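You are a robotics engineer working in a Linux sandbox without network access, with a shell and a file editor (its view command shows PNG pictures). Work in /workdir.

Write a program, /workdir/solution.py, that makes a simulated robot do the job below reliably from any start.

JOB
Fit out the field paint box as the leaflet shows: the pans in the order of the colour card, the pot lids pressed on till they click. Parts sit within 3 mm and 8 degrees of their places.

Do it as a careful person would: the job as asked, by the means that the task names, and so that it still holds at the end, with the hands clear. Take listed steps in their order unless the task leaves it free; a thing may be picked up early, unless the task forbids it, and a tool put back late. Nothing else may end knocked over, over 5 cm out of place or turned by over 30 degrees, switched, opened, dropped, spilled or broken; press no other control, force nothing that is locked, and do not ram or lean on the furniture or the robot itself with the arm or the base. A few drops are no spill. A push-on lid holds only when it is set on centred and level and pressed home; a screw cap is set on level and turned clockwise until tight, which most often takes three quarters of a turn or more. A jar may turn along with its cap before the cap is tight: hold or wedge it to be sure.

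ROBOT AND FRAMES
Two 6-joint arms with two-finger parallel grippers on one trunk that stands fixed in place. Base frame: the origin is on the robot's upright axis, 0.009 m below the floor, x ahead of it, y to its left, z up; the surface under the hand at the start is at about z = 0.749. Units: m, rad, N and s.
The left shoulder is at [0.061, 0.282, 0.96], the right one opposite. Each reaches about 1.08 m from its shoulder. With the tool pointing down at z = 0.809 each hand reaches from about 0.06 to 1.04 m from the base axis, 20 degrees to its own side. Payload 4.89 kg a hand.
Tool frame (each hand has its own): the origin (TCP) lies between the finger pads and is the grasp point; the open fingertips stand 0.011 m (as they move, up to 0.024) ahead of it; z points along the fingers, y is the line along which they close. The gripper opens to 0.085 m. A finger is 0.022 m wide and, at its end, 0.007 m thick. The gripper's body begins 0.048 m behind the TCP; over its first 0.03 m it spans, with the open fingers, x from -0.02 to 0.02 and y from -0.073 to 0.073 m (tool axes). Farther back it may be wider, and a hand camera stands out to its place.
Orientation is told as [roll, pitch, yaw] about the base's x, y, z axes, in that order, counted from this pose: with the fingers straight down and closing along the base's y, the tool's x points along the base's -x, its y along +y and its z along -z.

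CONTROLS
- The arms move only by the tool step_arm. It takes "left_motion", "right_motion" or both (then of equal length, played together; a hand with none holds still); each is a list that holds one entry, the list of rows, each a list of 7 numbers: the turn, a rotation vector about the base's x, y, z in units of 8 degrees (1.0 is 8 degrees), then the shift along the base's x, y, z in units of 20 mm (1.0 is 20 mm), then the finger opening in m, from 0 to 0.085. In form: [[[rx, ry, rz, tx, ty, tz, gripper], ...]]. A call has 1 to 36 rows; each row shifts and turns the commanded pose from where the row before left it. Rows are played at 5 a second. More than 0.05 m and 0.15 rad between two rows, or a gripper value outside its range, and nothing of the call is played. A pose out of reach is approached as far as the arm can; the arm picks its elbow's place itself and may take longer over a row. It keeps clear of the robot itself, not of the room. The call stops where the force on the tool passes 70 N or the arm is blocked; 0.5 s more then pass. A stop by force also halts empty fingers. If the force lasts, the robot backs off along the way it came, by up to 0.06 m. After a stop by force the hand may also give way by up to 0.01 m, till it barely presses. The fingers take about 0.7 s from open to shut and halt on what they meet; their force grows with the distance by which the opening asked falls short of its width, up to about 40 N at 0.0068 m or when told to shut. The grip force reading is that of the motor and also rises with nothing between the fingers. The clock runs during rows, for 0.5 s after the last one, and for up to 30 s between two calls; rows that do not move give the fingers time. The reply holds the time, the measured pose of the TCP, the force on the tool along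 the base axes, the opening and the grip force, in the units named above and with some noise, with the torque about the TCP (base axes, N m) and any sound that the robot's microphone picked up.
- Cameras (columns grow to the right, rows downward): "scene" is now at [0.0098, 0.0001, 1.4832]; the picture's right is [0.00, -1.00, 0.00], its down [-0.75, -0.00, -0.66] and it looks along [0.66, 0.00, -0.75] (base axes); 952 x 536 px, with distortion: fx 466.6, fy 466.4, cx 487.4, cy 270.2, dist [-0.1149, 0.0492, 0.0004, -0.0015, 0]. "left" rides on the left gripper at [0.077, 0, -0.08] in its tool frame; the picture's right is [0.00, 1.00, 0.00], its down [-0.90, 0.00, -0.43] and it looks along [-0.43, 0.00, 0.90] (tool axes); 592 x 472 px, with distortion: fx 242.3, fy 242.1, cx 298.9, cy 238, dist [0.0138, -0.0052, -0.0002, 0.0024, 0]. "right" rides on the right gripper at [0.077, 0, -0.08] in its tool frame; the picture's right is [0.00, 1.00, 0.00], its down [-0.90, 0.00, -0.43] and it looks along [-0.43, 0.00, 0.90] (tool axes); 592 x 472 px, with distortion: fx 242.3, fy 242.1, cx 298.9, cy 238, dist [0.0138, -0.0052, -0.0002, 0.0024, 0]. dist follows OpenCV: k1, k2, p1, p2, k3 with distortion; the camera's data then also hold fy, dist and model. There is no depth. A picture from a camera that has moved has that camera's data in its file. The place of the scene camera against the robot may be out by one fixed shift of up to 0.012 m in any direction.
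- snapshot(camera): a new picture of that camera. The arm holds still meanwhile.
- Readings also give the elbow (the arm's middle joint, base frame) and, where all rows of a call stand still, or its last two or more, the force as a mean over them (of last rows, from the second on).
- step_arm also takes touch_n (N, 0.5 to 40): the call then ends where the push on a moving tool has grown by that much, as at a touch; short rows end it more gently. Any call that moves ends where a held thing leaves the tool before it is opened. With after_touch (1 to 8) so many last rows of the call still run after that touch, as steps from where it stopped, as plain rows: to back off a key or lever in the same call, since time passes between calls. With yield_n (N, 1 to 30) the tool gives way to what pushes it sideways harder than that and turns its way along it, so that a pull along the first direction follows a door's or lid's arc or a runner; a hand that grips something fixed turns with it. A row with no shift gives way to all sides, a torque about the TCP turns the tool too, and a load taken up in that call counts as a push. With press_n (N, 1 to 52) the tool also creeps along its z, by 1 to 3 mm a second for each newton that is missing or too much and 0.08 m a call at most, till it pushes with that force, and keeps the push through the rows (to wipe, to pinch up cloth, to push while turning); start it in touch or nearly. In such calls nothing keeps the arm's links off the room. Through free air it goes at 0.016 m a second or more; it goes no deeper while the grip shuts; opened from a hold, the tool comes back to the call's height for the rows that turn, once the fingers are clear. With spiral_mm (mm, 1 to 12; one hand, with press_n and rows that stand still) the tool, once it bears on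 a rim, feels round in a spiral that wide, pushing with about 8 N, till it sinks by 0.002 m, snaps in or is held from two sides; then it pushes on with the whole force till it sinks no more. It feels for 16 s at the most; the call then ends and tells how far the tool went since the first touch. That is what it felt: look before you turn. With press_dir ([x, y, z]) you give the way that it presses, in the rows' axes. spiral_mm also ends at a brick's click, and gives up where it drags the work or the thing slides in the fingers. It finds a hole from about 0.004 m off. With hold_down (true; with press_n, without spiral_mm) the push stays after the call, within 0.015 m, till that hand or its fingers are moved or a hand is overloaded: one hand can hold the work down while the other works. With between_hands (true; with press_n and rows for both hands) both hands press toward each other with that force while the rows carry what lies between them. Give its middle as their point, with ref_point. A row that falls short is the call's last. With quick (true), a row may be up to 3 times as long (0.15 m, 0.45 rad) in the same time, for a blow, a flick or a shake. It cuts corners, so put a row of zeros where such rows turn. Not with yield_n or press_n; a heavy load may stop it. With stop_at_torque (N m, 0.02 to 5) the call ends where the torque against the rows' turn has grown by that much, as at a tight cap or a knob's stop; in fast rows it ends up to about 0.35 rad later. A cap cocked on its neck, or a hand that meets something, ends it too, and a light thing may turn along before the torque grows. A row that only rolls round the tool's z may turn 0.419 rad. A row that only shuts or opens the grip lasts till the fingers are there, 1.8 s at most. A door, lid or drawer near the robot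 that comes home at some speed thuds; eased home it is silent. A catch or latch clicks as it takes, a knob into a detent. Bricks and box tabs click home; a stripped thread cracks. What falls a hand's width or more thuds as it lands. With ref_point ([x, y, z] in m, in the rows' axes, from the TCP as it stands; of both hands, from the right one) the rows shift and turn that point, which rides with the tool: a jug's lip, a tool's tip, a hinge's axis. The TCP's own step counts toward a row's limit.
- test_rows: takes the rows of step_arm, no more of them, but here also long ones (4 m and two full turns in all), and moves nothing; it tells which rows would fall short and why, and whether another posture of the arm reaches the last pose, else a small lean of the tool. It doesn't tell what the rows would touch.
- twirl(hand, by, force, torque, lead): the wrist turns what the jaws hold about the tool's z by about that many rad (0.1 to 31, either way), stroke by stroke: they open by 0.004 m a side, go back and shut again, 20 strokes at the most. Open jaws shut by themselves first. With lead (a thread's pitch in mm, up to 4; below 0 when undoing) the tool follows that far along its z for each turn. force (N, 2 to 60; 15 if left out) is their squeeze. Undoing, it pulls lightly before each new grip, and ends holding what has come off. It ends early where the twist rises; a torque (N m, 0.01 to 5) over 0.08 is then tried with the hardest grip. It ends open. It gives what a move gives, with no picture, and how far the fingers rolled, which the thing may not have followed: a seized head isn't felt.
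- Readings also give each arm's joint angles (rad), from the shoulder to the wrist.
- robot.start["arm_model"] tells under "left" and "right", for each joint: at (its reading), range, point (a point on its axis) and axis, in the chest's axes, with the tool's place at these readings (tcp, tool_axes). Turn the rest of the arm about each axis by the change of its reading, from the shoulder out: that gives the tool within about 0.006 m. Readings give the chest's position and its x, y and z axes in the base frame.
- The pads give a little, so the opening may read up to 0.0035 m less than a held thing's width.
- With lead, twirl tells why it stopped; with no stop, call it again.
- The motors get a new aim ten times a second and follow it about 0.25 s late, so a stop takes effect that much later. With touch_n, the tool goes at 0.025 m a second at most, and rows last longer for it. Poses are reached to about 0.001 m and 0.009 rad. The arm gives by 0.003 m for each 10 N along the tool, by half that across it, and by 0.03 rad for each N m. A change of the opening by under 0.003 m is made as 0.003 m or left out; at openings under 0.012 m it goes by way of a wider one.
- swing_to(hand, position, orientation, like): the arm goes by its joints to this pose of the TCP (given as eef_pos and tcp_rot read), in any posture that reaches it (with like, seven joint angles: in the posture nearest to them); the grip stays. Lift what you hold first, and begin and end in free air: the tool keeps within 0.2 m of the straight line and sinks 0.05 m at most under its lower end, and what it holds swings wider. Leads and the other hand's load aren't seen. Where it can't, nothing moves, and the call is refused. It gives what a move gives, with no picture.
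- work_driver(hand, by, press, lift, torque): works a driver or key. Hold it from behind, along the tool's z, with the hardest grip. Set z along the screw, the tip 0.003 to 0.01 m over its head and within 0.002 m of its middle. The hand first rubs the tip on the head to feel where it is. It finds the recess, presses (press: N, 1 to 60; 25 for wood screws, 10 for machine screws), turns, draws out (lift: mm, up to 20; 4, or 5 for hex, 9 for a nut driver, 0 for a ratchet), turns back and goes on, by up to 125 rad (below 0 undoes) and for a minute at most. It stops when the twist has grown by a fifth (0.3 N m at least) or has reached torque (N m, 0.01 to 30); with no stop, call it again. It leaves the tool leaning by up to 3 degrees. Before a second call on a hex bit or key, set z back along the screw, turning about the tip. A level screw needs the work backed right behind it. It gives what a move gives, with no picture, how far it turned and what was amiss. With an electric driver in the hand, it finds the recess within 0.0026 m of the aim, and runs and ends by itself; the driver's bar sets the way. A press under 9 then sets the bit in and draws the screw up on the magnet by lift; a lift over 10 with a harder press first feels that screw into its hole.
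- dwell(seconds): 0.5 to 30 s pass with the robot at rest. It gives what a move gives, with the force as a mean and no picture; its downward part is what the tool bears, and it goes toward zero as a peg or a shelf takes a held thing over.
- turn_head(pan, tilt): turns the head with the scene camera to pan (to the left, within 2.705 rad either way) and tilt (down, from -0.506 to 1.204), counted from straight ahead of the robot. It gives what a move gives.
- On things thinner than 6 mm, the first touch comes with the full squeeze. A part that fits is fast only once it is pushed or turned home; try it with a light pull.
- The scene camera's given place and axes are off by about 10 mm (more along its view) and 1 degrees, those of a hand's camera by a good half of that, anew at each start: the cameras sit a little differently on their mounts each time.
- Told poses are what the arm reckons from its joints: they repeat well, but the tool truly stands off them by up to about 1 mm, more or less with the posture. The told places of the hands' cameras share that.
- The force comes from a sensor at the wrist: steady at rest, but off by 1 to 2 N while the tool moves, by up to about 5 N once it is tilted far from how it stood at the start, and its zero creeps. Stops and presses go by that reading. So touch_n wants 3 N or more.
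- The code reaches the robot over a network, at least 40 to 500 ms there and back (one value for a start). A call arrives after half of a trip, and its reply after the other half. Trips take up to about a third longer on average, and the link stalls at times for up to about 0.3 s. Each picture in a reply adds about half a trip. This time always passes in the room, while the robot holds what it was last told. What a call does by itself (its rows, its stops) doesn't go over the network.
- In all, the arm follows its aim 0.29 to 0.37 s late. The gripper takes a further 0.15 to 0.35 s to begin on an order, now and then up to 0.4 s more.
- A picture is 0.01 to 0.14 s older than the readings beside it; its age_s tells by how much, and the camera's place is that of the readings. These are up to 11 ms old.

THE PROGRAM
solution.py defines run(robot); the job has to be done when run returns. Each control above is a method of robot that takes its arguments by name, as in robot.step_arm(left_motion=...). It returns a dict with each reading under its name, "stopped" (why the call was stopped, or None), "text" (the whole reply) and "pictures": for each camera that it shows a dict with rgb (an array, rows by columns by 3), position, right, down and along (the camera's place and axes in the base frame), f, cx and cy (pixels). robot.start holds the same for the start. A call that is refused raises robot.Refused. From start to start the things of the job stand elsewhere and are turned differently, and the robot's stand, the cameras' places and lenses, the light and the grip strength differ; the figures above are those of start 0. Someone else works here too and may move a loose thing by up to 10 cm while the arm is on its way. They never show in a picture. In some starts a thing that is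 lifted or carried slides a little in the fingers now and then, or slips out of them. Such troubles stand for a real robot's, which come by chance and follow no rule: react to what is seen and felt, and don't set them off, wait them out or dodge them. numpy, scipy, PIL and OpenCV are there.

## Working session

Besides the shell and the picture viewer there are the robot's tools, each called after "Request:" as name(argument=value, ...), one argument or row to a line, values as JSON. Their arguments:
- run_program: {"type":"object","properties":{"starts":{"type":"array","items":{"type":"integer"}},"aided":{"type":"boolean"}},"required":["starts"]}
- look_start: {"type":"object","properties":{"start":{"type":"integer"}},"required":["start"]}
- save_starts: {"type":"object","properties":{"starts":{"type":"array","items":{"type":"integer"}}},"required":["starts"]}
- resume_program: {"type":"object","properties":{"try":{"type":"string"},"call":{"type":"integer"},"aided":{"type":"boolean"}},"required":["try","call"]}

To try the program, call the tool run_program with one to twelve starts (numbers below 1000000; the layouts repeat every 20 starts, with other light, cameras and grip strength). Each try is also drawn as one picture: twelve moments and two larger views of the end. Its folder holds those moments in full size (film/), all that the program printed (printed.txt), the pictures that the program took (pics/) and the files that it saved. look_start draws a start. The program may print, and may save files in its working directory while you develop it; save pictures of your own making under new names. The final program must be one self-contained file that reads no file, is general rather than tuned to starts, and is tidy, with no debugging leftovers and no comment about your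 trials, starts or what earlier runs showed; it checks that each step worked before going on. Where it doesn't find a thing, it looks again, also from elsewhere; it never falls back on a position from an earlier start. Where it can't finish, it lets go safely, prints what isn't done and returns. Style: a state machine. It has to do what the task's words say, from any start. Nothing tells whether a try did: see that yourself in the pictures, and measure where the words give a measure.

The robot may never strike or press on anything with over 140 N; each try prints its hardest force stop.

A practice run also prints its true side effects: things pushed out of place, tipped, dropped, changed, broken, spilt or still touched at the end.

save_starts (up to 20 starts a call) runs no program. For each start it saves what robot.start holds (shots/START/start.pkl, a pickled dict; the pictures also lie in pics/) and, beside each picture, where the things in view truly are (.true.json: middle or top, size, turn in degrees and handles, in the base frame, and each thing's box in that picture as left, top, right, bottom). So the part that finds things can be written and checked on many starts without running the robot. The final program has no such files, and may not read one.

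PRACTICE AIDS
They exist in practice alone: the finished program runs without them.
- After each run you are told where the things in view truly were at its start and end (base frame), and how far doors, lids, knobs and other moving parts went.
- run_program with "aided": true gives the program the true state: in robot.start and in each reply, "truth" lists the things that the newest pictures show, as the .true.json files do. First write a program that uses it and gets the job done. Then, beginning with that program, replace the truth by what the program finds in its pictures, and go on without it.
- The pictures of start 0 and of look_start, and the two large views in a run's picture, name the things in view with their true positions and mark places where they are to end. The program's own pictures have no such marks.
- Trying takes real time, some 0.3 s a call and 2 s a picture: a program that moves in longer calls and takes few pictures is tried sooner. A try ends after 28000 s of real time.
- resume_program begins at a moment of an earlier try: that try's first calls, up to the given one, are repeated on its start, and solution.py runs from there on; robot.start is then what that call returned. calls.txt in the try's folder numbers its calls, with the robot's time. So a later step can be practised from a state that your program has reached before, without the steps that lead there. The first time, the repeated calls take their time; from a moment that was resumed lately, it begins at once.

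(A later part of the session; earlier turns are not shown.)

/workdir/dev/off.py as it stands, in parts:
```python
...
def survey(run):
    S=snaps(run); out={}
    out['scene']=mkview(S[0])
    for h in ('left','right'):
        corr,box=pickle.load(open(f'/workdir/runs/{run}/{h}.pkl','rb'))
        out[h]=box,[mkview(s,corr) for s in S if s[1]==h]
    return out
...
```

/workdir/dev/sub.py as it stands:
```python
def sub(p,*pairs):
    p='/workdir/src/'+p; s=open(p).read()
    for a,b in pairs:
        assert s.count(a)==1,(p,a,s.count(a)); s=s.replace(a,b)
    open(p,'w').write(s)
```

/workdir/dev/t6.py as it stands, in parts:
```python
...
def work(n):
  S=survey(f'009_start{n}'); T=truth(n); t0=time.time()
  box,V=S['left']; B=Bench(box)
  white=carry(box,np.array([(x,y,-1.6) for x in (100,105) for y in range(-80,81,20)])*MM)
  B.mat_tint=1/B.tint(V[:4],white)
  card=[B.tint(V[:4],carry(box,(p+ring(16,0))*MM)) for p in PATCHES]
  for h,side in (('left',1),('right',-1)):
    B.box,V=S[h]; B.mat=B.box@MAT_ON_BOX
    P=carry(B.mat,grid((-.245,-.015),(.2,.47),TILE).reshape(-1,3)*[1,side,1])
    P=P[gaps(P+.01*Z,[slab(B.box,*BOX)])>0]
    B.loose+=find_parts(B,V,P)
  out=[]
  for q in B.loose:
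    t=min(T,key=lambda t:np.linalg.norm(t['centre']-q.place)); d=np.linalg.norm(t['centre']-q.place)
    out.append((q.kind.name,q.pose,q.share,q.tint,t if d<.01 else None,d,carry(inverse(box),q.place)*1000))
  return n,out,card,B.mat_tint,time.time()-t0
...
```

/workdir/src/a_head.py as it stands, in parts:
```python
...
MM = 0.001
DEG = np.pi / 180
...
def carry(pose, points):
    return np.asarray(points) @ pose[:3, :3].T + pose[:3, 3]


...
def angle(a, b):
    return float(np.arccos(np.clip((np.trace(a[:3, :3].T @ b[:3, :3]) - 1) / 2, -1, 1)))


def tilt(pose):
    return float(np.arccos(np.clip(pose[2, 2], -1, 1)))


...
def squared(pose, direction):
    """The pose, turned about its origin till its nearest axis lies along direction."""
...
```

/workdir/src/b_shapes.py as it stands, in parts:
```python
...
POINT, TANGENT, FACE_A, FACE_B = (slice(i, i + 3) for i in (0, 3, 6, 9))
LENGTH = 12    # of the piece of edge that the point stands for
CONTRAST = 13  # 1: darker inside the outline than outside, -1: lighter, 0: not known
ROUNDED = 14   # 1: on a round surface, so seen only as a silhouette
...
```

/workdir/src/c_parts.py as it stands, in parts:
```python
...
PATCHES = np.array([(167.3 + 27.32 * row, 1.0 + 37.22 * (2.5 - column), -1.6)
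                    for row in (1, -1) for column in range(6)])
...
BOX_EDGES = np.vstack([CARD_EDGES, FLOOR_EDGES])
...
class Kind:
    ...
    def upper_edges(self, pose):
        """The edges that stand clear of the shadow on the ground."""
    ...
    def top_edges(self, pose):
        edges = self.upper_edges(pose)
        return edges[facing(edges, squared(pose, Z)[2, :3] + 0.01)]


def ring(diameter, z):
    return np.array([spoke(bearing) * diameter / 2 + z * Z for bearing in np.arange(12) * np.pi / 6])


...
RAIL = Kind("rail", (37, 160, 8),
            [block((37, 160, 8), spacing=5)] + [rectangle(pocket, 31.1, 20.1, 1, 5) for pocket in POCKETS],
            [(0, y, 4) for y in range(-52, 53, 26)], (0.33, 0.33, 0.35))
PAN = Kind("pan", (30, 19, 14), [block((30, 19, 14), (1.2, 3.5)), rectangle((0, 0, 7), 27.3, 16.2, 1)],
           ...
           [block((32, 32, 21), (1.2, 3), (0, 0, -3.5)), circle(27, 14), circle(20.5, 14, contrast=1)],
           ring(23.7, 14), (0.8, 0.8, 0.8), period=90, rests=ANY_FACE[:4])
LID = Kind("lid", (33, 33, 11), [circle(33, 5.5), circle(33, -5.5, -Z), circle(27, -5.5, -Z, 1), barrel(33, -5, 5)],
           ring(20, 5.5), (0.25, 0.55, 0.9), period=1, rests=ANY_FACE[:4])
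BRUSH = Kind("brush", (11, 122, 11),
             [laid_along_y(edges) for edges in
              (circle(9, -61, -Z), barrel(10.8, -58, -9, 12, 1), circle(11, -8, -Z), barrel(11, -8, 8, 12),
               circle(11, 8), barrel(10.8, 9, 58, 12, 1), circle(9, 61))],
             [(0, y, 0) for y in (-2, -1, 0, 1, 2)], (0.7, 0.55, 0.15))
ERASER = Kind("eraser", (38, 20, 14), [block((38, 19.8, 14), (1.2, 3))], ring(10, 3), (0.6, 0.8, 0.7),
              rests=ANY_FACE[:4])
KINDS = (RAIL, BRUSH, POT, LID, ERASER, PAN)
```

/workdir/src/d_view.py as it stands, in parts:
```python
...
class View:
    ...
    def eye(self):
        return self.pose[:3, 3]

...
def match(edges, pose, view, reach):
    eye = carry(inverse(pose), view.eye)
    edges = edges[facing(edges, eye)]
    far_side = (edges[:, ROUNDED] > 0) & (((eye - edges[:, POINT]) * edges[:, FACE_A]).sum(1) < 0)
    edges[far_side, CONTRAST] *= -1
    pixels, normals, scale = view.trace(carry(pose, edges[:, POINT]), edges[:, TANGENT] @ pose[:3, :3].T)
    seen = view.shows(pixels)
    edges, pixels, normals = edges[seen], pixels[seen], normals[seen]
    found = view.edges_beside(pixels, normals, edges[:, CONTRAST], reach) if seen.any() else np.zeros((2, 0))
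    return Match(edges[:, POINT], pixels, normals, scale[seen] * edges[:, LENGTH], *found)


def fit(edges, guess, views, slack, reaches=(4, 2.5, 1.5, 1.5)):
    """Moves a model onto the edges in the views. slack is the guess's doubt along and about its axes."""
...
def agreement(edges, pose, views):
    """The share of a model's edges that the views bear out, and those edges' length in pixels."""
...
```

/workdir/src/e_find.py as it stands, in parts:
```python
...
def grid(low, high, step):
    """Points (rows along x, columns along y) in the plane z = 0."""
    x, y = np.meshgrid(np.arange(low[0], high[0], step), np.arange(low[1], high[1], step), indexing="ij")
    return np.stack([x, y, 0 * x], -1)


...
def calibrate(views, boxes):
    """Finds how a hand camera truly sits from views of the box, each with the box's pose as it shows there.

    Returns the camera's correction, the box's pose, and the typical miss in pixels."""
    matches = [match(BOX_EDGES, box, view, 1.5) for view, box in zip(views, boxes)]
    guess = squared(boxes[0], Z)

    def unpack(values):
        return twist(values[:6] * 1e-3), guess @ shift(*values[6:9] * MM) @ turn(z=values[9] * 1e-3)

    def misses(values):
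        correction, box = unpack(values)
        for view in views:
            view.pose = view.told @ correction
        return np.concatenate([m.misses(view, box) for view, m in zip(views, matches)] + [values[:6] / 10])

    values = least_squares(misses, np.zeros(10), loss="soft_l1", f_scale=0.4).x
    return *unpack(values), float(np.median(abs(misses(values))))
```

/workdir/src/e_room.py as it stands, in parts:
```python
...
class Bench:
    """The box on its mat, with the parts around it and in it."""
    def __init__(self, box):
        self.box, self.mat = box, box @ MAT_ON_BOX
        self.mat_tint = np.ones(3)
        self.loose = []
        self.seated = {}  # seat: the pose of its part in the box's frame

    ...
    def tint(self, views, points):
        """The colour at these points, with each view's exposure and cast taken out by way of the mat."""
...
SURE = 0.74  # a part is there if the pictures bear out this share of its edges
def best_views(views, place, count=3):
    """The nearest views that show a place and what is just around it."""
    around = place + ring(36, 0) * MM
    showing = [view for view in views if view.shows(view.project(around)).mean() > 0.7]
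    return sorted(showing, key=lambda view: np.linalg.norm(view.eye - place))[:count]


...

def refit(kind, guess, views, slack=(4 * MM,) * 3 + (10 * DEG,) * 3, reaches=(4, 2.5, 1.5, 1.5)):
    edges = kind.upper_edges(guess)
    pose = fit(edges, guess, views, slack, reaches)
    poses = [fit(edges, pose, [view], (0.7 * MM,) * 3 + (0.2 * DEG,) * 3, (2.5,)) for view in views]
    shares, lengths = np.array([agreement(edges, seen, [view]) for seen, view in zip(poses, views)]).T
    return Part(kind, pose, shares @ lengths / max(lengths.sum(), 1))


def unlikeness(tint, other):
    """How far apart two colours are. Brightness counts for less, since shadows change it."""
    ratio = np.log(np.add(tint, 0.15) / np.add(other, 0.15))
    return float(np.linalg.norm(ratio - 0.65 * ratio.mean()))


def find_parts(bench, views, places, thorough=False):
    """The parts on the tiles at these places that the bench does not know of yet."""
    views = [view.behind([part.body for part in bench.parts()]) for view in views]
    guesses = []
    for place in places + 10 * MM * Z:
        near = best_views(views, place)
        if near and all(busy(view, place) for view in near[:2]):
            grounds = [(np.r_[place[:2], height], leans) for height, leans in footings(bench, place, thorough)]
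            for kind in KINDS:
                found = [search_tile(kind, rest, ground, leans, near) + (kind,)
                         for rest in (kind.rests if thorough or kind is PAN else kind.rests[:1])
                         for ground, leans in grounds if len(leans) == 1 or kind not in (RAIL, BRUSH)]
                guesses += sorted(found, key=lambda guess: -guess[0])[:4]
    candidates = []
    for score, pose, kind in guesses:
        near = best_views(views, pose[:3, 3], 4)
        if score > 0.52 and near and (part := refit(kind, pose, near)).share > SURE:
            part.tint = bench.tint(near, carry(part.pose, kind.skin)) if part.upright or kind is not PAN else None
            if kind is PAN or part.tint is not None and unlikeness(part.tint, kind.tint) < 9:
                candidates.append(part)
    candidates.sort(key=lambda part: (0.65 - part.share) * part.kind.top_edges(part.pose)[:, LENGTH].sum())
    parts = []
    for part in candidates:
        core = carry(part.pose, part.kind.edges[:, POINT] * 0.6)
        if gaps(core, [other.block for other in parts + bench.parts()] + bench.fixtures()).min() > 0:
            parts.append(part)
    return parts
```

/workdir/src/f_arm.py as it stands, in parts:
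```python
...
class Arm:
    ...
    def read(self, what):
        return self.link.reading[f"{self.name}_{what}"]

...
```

View /workdir/tmp/a.png

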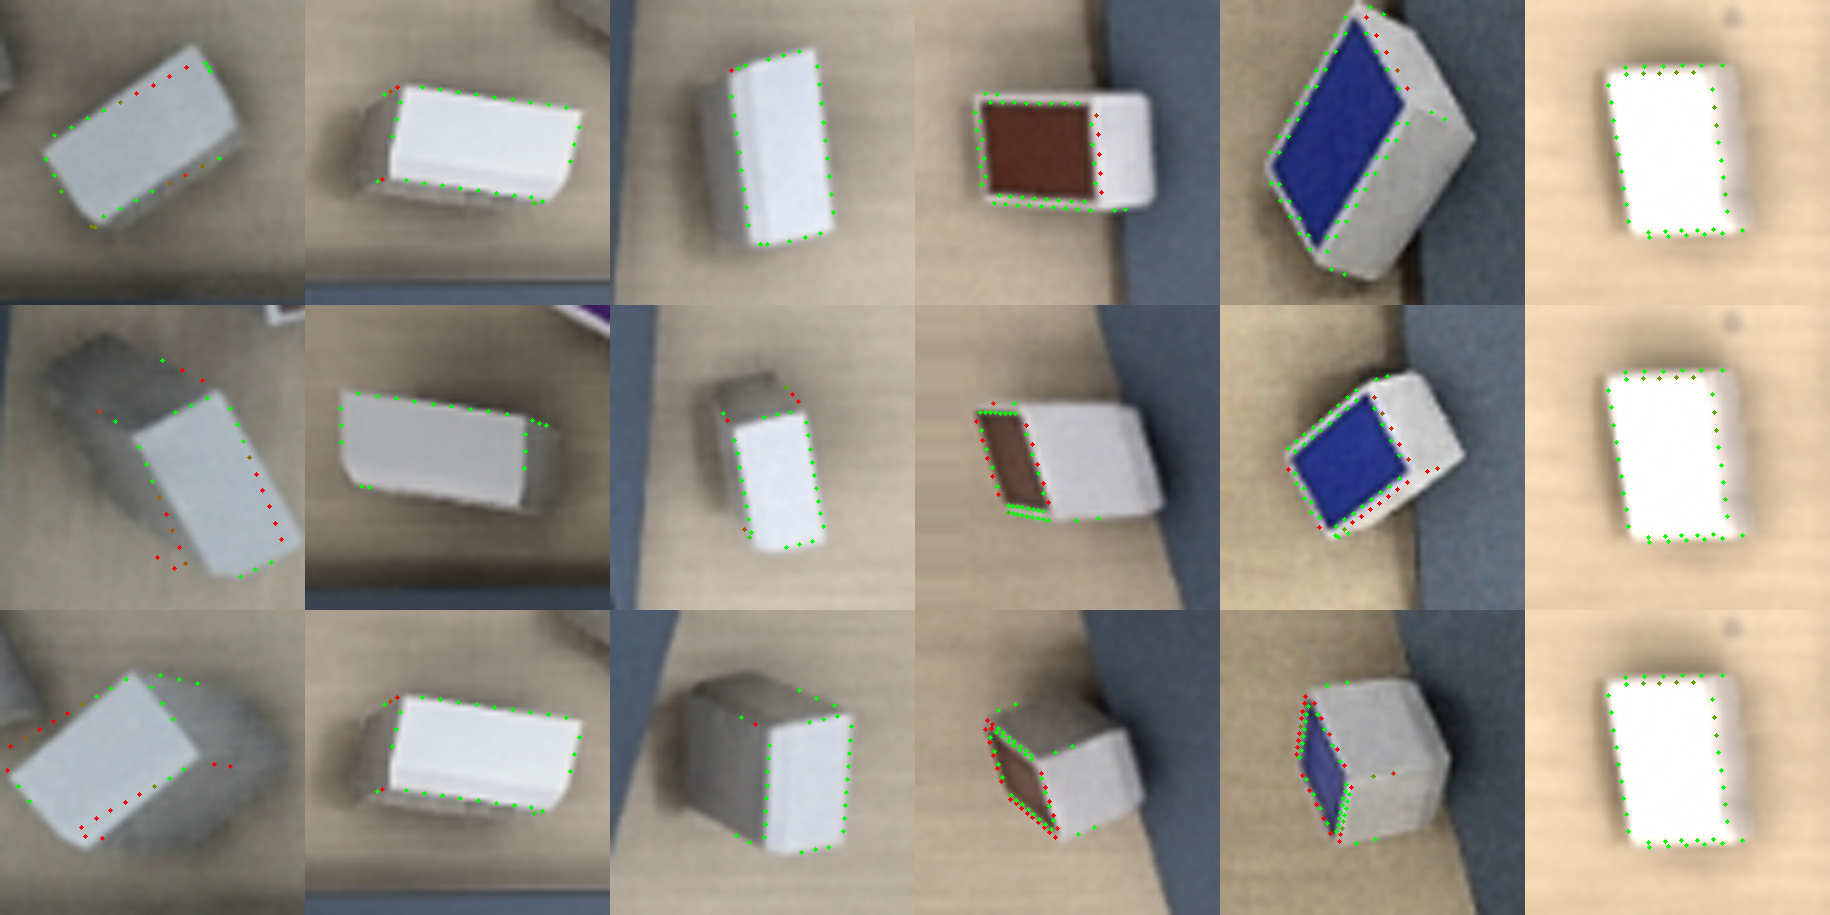

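```bash
cd /workdir/dev && python3 - <<'EOF'
from sub import sub
sub('d_view.py',('''    far_side = (edges[:, ROUNDED] > 0) & (((eye - edges[:, POINT]) * edges[:, FACE_A]).sum(1) < 0)
    edges[far_side, CONTRAST] *= -1
''','''    a_shows, b_shows = (((eye - edges[:, POINT]) * edges[:, face]).sum(1) > 0 for face in (FACE_A, FACE_B))
    edges[(edges[:, ROUNDED] > 0) & b_shows, CONTRAST] *= -1
    crease = a_shows & b_shows & (edges[:, FACE_A] != edges[:, FACE_B]).any(1)
    edges[crease, LENGTH] *= 0.4  # the light may leave both of its faces equally bright
'''))
sub('e_room.py',('''def refit(kind, guess, views, slack=(4 * MM,) * 3 + (10 * DEG,) * 3, reaches=(4, 2.5, 1.5, 1.5)):
    edges = kind.upper_edges(guess)
    pose = fit(edges, guess, views, slack, reaches)
''','''def refit(kind, guess, views, rise=3 * MM, lean=8 * DEG, reaches=(4, 4, 2.5, 1.5, 1.5)):
    """The part as the views show it near a guess, whose height and tilt are in doubt by rise and lean."""
    edges = kind.upper_edges(guess)
    slack = np.sqrt(np.square([[4 * MM, 4 * MM, rise], [lean, lean, 10 * DEG]]) @ np.square(guess[:3, :3]))
    pose = fit(edges, guess, views, slack.ravel(), reaches)
'''),
('''        if score > 0.52 and near and (part := refit(kind, pose, near)).share > SURE:
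''','''        doubt = (1 * MM, 2 * DEG) if angle(pose, squared(pose, Z)) < DEG and kind not in (RAIL, BRUSH) else ()
        if score > 0.52 and near and (part := refit(kind, pose, near, *doubt)).share > SURE:
'''),
('key=lambda part: (0.65 - part.share) * part.kind.top_edges(part.pose)[:, LENGTH].sum())','key=lambda part: -part.share - 0.1 * (part.kind is RAIL))'),
('-guess[0])[:4]','-guess[0])[:6]'))
sub('e_find.py',('''    matches = [match(BOX_EDGES, box, view, 1.5) for view, box in zip(views, boxes)]
''','''    matches = [match(BOX_EDGES, box, view, 1.5) for view, box in zip(views, boxes)]
'''))
s=open('t6.py').read()
s=s.replace("    B.box,V=S[h]; B.mat","""    B.box,V=S[h]
    W=[(v,fit(BOX_EDGES,B.box,[v],[.002]*3+[.005]*3)) for v in V]; W=[(v,b) for v,b in W if agreement(BOX_EDGES,b,[v])[0]>.6]
    corr,B.box,miss=calibrate(*zip(*W))
    for v in V: v.pose=v.told@corr
    B.mat""").replace("for x in (100,105) for y in range(-80,81,20)","for x in (222,232) for y in range(-90,-9,20)")
open('t6.py','w').write(s)
EOF
export OMP_NUM_THREADS=1 OPENBLAS_NUM_THREADS=1;  time python3 t6.py; cat > t9.py <<'EOF'
from off import *
R=pickle.load(open('/workdir/tmp/det.pkl','rb'))
for k in KINDS[:5]:
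    T=np.array([o[3] for r in R for o in r[1] if o[0]==k.name]); m=np.median(T,0); print(k.name,m,np.sort([unlikeness(t,m) for t in T])[-6:])
N='yellow orange red pink purple blue teal green beige brown grey black'.split()
for i,nm in enumerate(N):
    rows=[(o[3],r[2]) for r in R for o in r[1] if o[4] and o[4]['name'].startswith(nm) and o[3] is not None]
    D=np.array([[unlikeness(t,c) for c in card] for t,card in rows]); own=D[:,i].copy(); D[:,i]=9
    print(nm,np.median([t for t,c in rows],0),np.median([c[i] for t,c in rows],0),own.max().round(2),(D.min(1)-own).min().round(2),N[D.min(0).argmin()])
EOF
python3 t9.py
```

```text
3 24 [2, 1, 2, 2, 1, 13] [0.41 0.47 0.54] missed []
     pot 0.86 [ 241. -292.    8.] 0 [1.12 1.14 1.16] ('water pot', 0, np.float64(0.6))
     pan 0.83 [  58. -417.   -3.] 32 [0.42 0.3  0.25] ('brown watercolour pan', 30, np.float64(0.9))
     pan 0.76 [ -93. -136.    9.] 90 None None
4 22 [2, 2, 2, 2, 1, 12] [0.53 0.51 0.51] missed []
     brush 0.78 [-90.  35.  -3.] 8 [0.1  0.1  0.11] None
     rail 0.87 [ 154. -260.   -3.] 0 [0.52 0.45 0.42] ('pan rail', 0, np.float64(0.9))
5 23 [2, 1, 2, 2, 2, 12] [0.48 0.5  0.51] missed []
     eraser 0.77 [234. 141.   7.] 1 [0.17 0.16 0.16] None
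     pot 0.86 [ 224. -207.    8.] 1 [1.28 1.2  1.1 ] ('water pot', 0, np.float64(0.5))
     brush 0.85 [  65. -354.   -1.] 5 [0.72 0.51 0.09] None
7 23 [2, 2, 2, 2, 1, 12] [0.42 0.49 0.43] missed []
     brush 0.76 [-90.  24.  -1.] 6 [0.21 0.25 0.24] None
8 23 [2, 1, 2, 2, 1, 12] [0.58 0.54 0.5 ] missed []
9 25 [2, 1, 2, 2, 1, 12] [0.61 0.58 0.52] missed []
11 24 [2, 1, 2, 2, 1, 12] [0.46 0.46 0.52] missed []
12 25 [2, 1, 2, 2, 1, 12] [0.55 0.52 0.51] missed []
     pan 0.94 [  9. 437.  -5.] 97 None ('purple watercolour pan', 90, np.float64(1.3))
     rail 0.83 [157. 259.  -2.] 0 [0.55 0.47 0.44] ('pan rail', 0, np.float64(0.6))
     pot 0.85 [242. 257.   8.] 1 [1.39 1.22 1.07] ('water pot', 0, np.float64(0.4))
     pan 0.81 [ -31. -414.   -1.] 30 [0.35 0.33 0.61] ('blue watercolour pan', 32, np.float64(0.5))
13 23 [2, 1, 2, 2, 1, 12] [0.37 0.43 0.45] missed []
17 21 [2, 1, 2, 2, 1, 12] [0.39 0.44 0.51] missed []
     pot 0.86 [ 235. -281.    8.] 1 [1.04 1.07 1.09] ('water pot', 0, np.float64(1.1))
18 22 [2, 2, 2, 2, 1, 12] [0.49 0.47 0.45] missed []
     pot 0.83 [253. 271.   8.] 0 [1.3  1.17 0.99] ('water pot', 0, np.float64(0.9))
     brush 0.74 [-90.  46.  -3.] 5 [0.12 0.12 0.12] None
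     pot 0.85 [ 216. -172.    8.] 0 [1.1  0.97 0.84] ('water pot', 0, np.float64(0.4))
19 26 [2, 0, 2, 2, 1, 12] [0.39 0.45 0.52] missed [('pan rail', 0)]
     rail 0.76 [ 212. -286.   -2.] 1 [0.31 0.32 0.35] None
rail [0.43 0.42 0.41] [0.14 0.17 0.18 0.18 0.18 0.18]
brush [0.73 0.52 0.13] [0.2  0.25 0.32 0.91 0.96 1.01]
pot [1.26 1.2  1.09] [0.13 0.14 0.15 0.16 0.18 0.21]
lid [0.41 0.71 0.96] [0.12 0.13 0.14 0.15 0.15 0.21]
eraser [0.79 0.94 0.77] [0.11 0.12 0.12 0.16 0.17 0.71]
real	2m25.621s
user	4m41.170s
sys	0m0.887s
Traceback (most recent call last):
  File "/workdir/dev/t9.py", line 8, in <module>
    D=np.array([[unlikeness(t,c) for c in card] for t,card in rows]); own=D[:,i].copy(); D[:,i]=9
                 ~~~~~~~~~~^^^^^
  File "/workdir/src/e_room.py", line 147, in unlikeness
    ratio = np.log(np.add(tint, 0.15) / np.add(other, 0.15))
                                        ~~~~~~^^^^^^^^^^^^^
TypeError: unsupported operand type(s) for +: 'NoneType' and 'float'
```

```bash
cd /workdir/dev && export OMP_NUM_THREADS=1 OPENBLAS_NUM_THREADS=1; cat > t9.py <<'EOF'
from off import *
R=pickle.load(open('/workdir/tmp/det.pkl','rb')); K={k.name:k for k in KINDS}
N='yellow orange red pink purple blue teal green beige brown grey black'.split()
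rows=[]
for n,out,_,_,_ in R:
    S=survey(f'009_start{n}')
    for h,side in (('left',1),('right',-1)):
        box,V=S[h]; B=Bench(box)
        W=carry(box,np.array([p+[0,18.6,0] for p in PATCHES]+[p+[-22,0,0] for p in PATCHES])*MM)
        W=carry(box,grid((-20,-20),(60,90),10).reshape(-1,3)*MM)
        w=B.tint(V[:5],W); card=[B.tint(V,carry(box,(p+ring(16,0))*MM)) for p in PATCHES]; print(n,h,w)
        for k,P,s,_,t,d,b in out:
            if b[1]*side>0 and s>.8 and tilt(P)<.8: rows.append((k,t and t['name'].split()[0],B.tint(best_views(V,P[:3,3],4),carry(P,K[k].skin)),w,card))
pickle.dump(rows,open('/workdir/tmp/col.pkl','wb'))
EOF
python3 t9.py; cat > t10.py <<'EOF'
from off import *
rows=pickle.load(open('/workdir/tmp/col.pkl','rb'))
N='yellow orange red pink purple blue teal green beige brown grey black'.split()
w0=np.median([r[3] for r in rows],0)
for mode in (0,1):
  for k in KINDS[:5]:
    T=np.array([r[2]/(r[3] if mode else w0) for r in rows if r[0]==k.name]); m=np.median(T,0); print(k.name,m,np.sort([unlikeness(t,m) for t in T])[-4:])
for i,nm in enumerate(N):
    Q=[(r[2]/r[3],np.array(r[4])/r[3]) for r in rows if r[1]==nm]
    D=np.array([[unlikeness(t,c) for c in card] for t,card in Q]); own=D[:,i].copy(); D[:,i]=9
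    print(nm,np.median([t for t,c in Q],0),np.median([c[i] for t,c in Q],0),own.max().round(2),(D.min(1)-own).min().round(2),N[D.min(0).argmin()])
EOF
python3 t10.py
```

```text
3 left [2.14 1.89 1.66]
3 right [2.83 2.49 2.15]
4 left [2.34 2.04 1.84]
4 right [2.43 2.15 1.98]
5 left [2.14 1.89 1.67]
5 right [2.65 2.37 2.12]
7 left [2.4  2.04 1.93]
7 right [2.84 2.44 2.09]
8 left [1.92 1.68 1.72]
8 right [2.67 2.35 2.05]
9 left [2.14 1.82 1.75]
9 right [2.49 2.17 1.81]
11 left [2.28 2.03 1.83]
11 right [2.65 2.3  2.03]
12 left [2.08 1.83 1.78]
12 right [2.5  2.24 1.99]
13 left [2.17 1.87 1.6 ]
13 right [2.5  2.22 2.  ]
17 left [2.34 2.06 1.81]
17 right [2.4  2.12 1.92]
18 left [2.25 2.   1.92]
18 right [2.21 2.06 1.88]
19 left [2.15 1.89 1.64]
19 right [2.91 2.58 2.24]
rail [0.4  0.43 0.43] [0.11 0.12 0.13 0.13]
brush [0.73 0.57 0.14] [0.15 0.16 0.2  0.25]
pot [1.13 1.19 1.13] [0.06 0.07 0.08 0.1 ]
lid [0.36 0.72 0.99] [0.1  0.1  0.15 0.21]
eraser [0.71 0.93 0.79] [0.03 0.03 0.04 0.06]
rail [0.41 0.43 0.45] [0.14 0.14 0.16 0.17]
brush [0.7  0.52 0.13] [0.16 0.17 0.2  0.25]
pot [1.14 1.18 1.15] [0.08 0.1  0.12 0.13]
lid [0.39 0.73 1.01] [0.13 0.16 0.18 0.19]
eraser [0.78 1.01 0.87] [0.06 0.07 0.08 0.1 ]
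yellow [0.97 0.85 0.19] [1.18 1.03 0.2 ] 0.31 0.11 orange
orange [1.15 0.63 0.28] [1.32 0.72 0.25] 0.2 0.16 beige
red [0.78 0.2  0.21] [1.01 0.27 0.26] 0.29 -0.01 brown
pink [1.09 0.58 0.81] [1.13 0.59 0.84] 0.19 0.15 purple
purple [0.57 0.37 0.75] [0.54 0.28 0.74] 0.2 0.08 pink
blue [0.23 0.31 0.79] [0.25 0.36 0.86] 0.31 0.2 purple
teal [0.18 0.73 0.77] [0.24 0.95 0.96] 0.28 0.26 green
green [0.25 0.56 0.28] [0.32 0.68 0.34] 0.17 0.31 black
beige [1.04 0.87 0.53] [1.06 0.9  0.55] 0.29 0.05 brown
brown [0.47 0.3  0.26] [0.58 0.35 0.28] 0.38 -0.05 black
grey [0.55 0.58 0.64] [0.64 0.68 0.72] 0.11 0.19 pink
black [0.24 0.25 0.26] [0.21 0.21 0.22] 0.22 0.13 grey
```

```bash
cd /workdir/dev && python3 - <<'EOF'
from sub import sub
sub('e_room.py',('''def unlikeness(tint, other):
    """How far apart two colours are. Brightness counts for less, since shadows change it."""
    ratio = np.log(np.add(tint, 0.15) / np.add(other, 0.15))
    return float(np.linalg.norm(ratio - 0.65 * ratio.mean()))
''','''def unlikeness(tint, sample):
    """How far a colour is from a sample, measured by what grain, shadow and sheen can do to it."""
    miss, mean = tint - np.array(sample), (tint + sample) / 2
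    spread = 0.035 ** 2 * np.eye(3) + 0.17 ** 2 * np.outer(mean, mean) + 0.07 ** 2
    return float(np.sqrt(miss @ np.linalg.solve(spread, miss)))
'''),('        self.mat_tint = np.ones(3)\n',''),('self.mat_tint','MAT_TINT'),('kind.tint) < 9','kind.tint) < 4'))
sub('c_parts.py',('TABLE = ','MAT_TINT = np.array([0.42, 0.48, 0.52])\nTABLE = '),('(0.33, 0.33, 0.35)','(0.40, 0.43, 0.43)'),('(0.8, 0.8, 0.8)','(1.10, 1.15, 1.10)'),('(0.25, 0.55, 0.9)','(0.36, 0.72, 0.99)'),('(0.7, 0.55, 0.15)','(0.73, 0.57, 0.14)'),('(0.6, 0.8, 0.7)','(0.71, 0.93, 0.79)'))
EOF
python3 t10.py
```

```text
rail [0.4  0.43 0.43] [0.97 1.08 1.14 1.15]
brush [0.73 0.57 0.14] [1.43 1.51 1.88 2.92]
pot [1.13 1.19 1.13] [1.27 1.28 1.33 2.42]
lid [0.36 0.72 0.99] [1.17 1.25 1.49 2.9 ]
eraser [0.71 0.93 0.79] [0.43 0.51 0.53 0.8 ]
rail [0.41 0.43 0.45] [1.31 1.39 1.52 1.96]
brush [0.7  0.52 0.13] [1.36 1.67 1.72 2.5 ]
pot [1.14 1.18 1.15] [1.68 1.69 2.26 3.21]
lid [0.39 0.73 1.01] [1.71 1.82 1.97 2.42]
eraser [0.78 1.01 0.87] [1.14 1.16 1.44 2.3 ]
yellow [0.97 0.85 0.19] [1.18 1.03 0.2 ] 4.06 2.0 beige
orange [1.15 0.63 0.28] [1.32 0.72 0.25] 2.37 3.06 brown
red [0.78 0.2  0.21] [1.01 0.27 0.26] 3.23 0.12 brown
pink [1.09 0.58 0.81] [1.13 0.59 0.84] 5.11 -0.25 brown
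purple [0.57 0.37 0.75] [0.54 0.28 0.74] 2.27 2.47 pink
blue [0.23 0.31 0.79] [0.25 0.36 0.86] 2.7 3.16 purple
teal [0.18 0.73 0.77] [0.24 0.95 0.96] 3.32 4.78 green
green [0.25 0.56 0.28] [0.32 0.68 0.34] 1.44 4.43 black
beige [1.04 0.87 0.53] [1.06 0.9  0.55] 4.73 0.67 brown
brown [0.47 0.3  0.26] [0.58 0.35 0.28] 3.71 -1.69 black
grey [0.55 0.58 0.64] [0.64 0.68 0.72] 1.41 1.72 black
black [0.24 0.25 0.26] [0.21 0.21 0.22] 1.9 1.54 grey
```

```bash
cd /workdir/dev && export OMP_NUM_THREADS=1 OPENBLAS_NUM_THREADS=1; cat > t9.py <<'EOF'
from off import *
R=pickle.load(open('/workdir/tmp/det.pkl','rb')); K={k.name:k for k in KINDS}
N='yellow orange red pink purple blue teal green beige brown grey black'.split()
for n,out,_,_,_ in R:
    S=survey(f'009_start{n}'); P={}; C=[[] for _ in N]
    for h,side in (('left',1),('right',-1)):
        box,V=S[h]; B=Bench(box)
        ts=lambda V,pts:[t for t in (B.tint([v],pts) for v in V) if t is not None]
        for c,p in zip(C,PATCHES): c+=ts(V,carry(box,(p+ring(16,0))*MM))
        for k,Q,s,_,t,d,b in out:
            if b[1]*side>0 and t and k=='pan' and tilt(Q)<.8: P[N.index(t['name'].split()[0])]=ts(best_views(V,Q[:3,3],4),carry(Q,K[k].skin))
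    o=[]
    for red in (lambda T:np.median(T,0),lambda T:min(T,key=lambda t:t.min()),lambda T:np.mean(T,0)):
        I=sorted(P); D=np.array([[unlikeness(red(P[i]),red(c))**2 for c in C] for i in I])
        r,c=linear_sum_assignment(D); best=D[r,c].sum(); m=[]
        for i in r:
            E=D.copy(); E[i,c[i]]=1e4; m.append(E[linear_sum_assignment(E)].sum()-best)
        o.append(f'{list(c)==I} {best:5.1f} {min(m):5.1f} {N[I[np.argmin(m)]]:7s}')
    print(n,len(I),*o,sep=' | ')
EOF
python3 t9.py
```

```text
3 | 12 | True  24.3  30.5 grey    | True 143.2   9.8 orange  | True  15.4  30.7 grey   
4 | 12 | True  18.5  30.4 grey    | True  58.1  27.9 pink    | True  13.8  29.7 grey   
5 | 12 | True  61.0  39.2 grey    | True  59.6  35.3 grey    | True  22.4  40.1 grey   
7 | 11 | True  46.5  13.9 brown   | True  37.3  31.1 brown   | True  21.0  34.2 brown  
8 | 12 | True  44.2  21.8 grey    | True 125.2  15.5 grey    | True  30.0  22.3 grey   
9 | 11 | False  12.8   2.4 brown   | True 119.5   1.3 brown   | True  12.7   7.0 brown  
11 | 10 | True  12.9  34.9 pink    | True  38.5  24.3 grey    | True   9.3  31.5 grey   
12 | 11 | True  17.7  24.6 blue    | True  64.8   7.7 blue    | False  34.8   5.8 blue   
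13 | 11 | True  22.6  20.0 brown   | True  97.6  10.0 yellow  | True  18.2  22.2 brown  
17 | 11 | True  17.4  25.1 grey    | True  34.4  21.7 brown   | True  14.4  24.1 grey   
18 | 11 | True  50.4  31.1 beige   | True  32.3  24.3 beige   | True  31.6  34.7 beige  
19 | 12 | True  21.6  47.3 grey    | True 162.5  11.8 beige   | True  12.6  45.0 brown  
```

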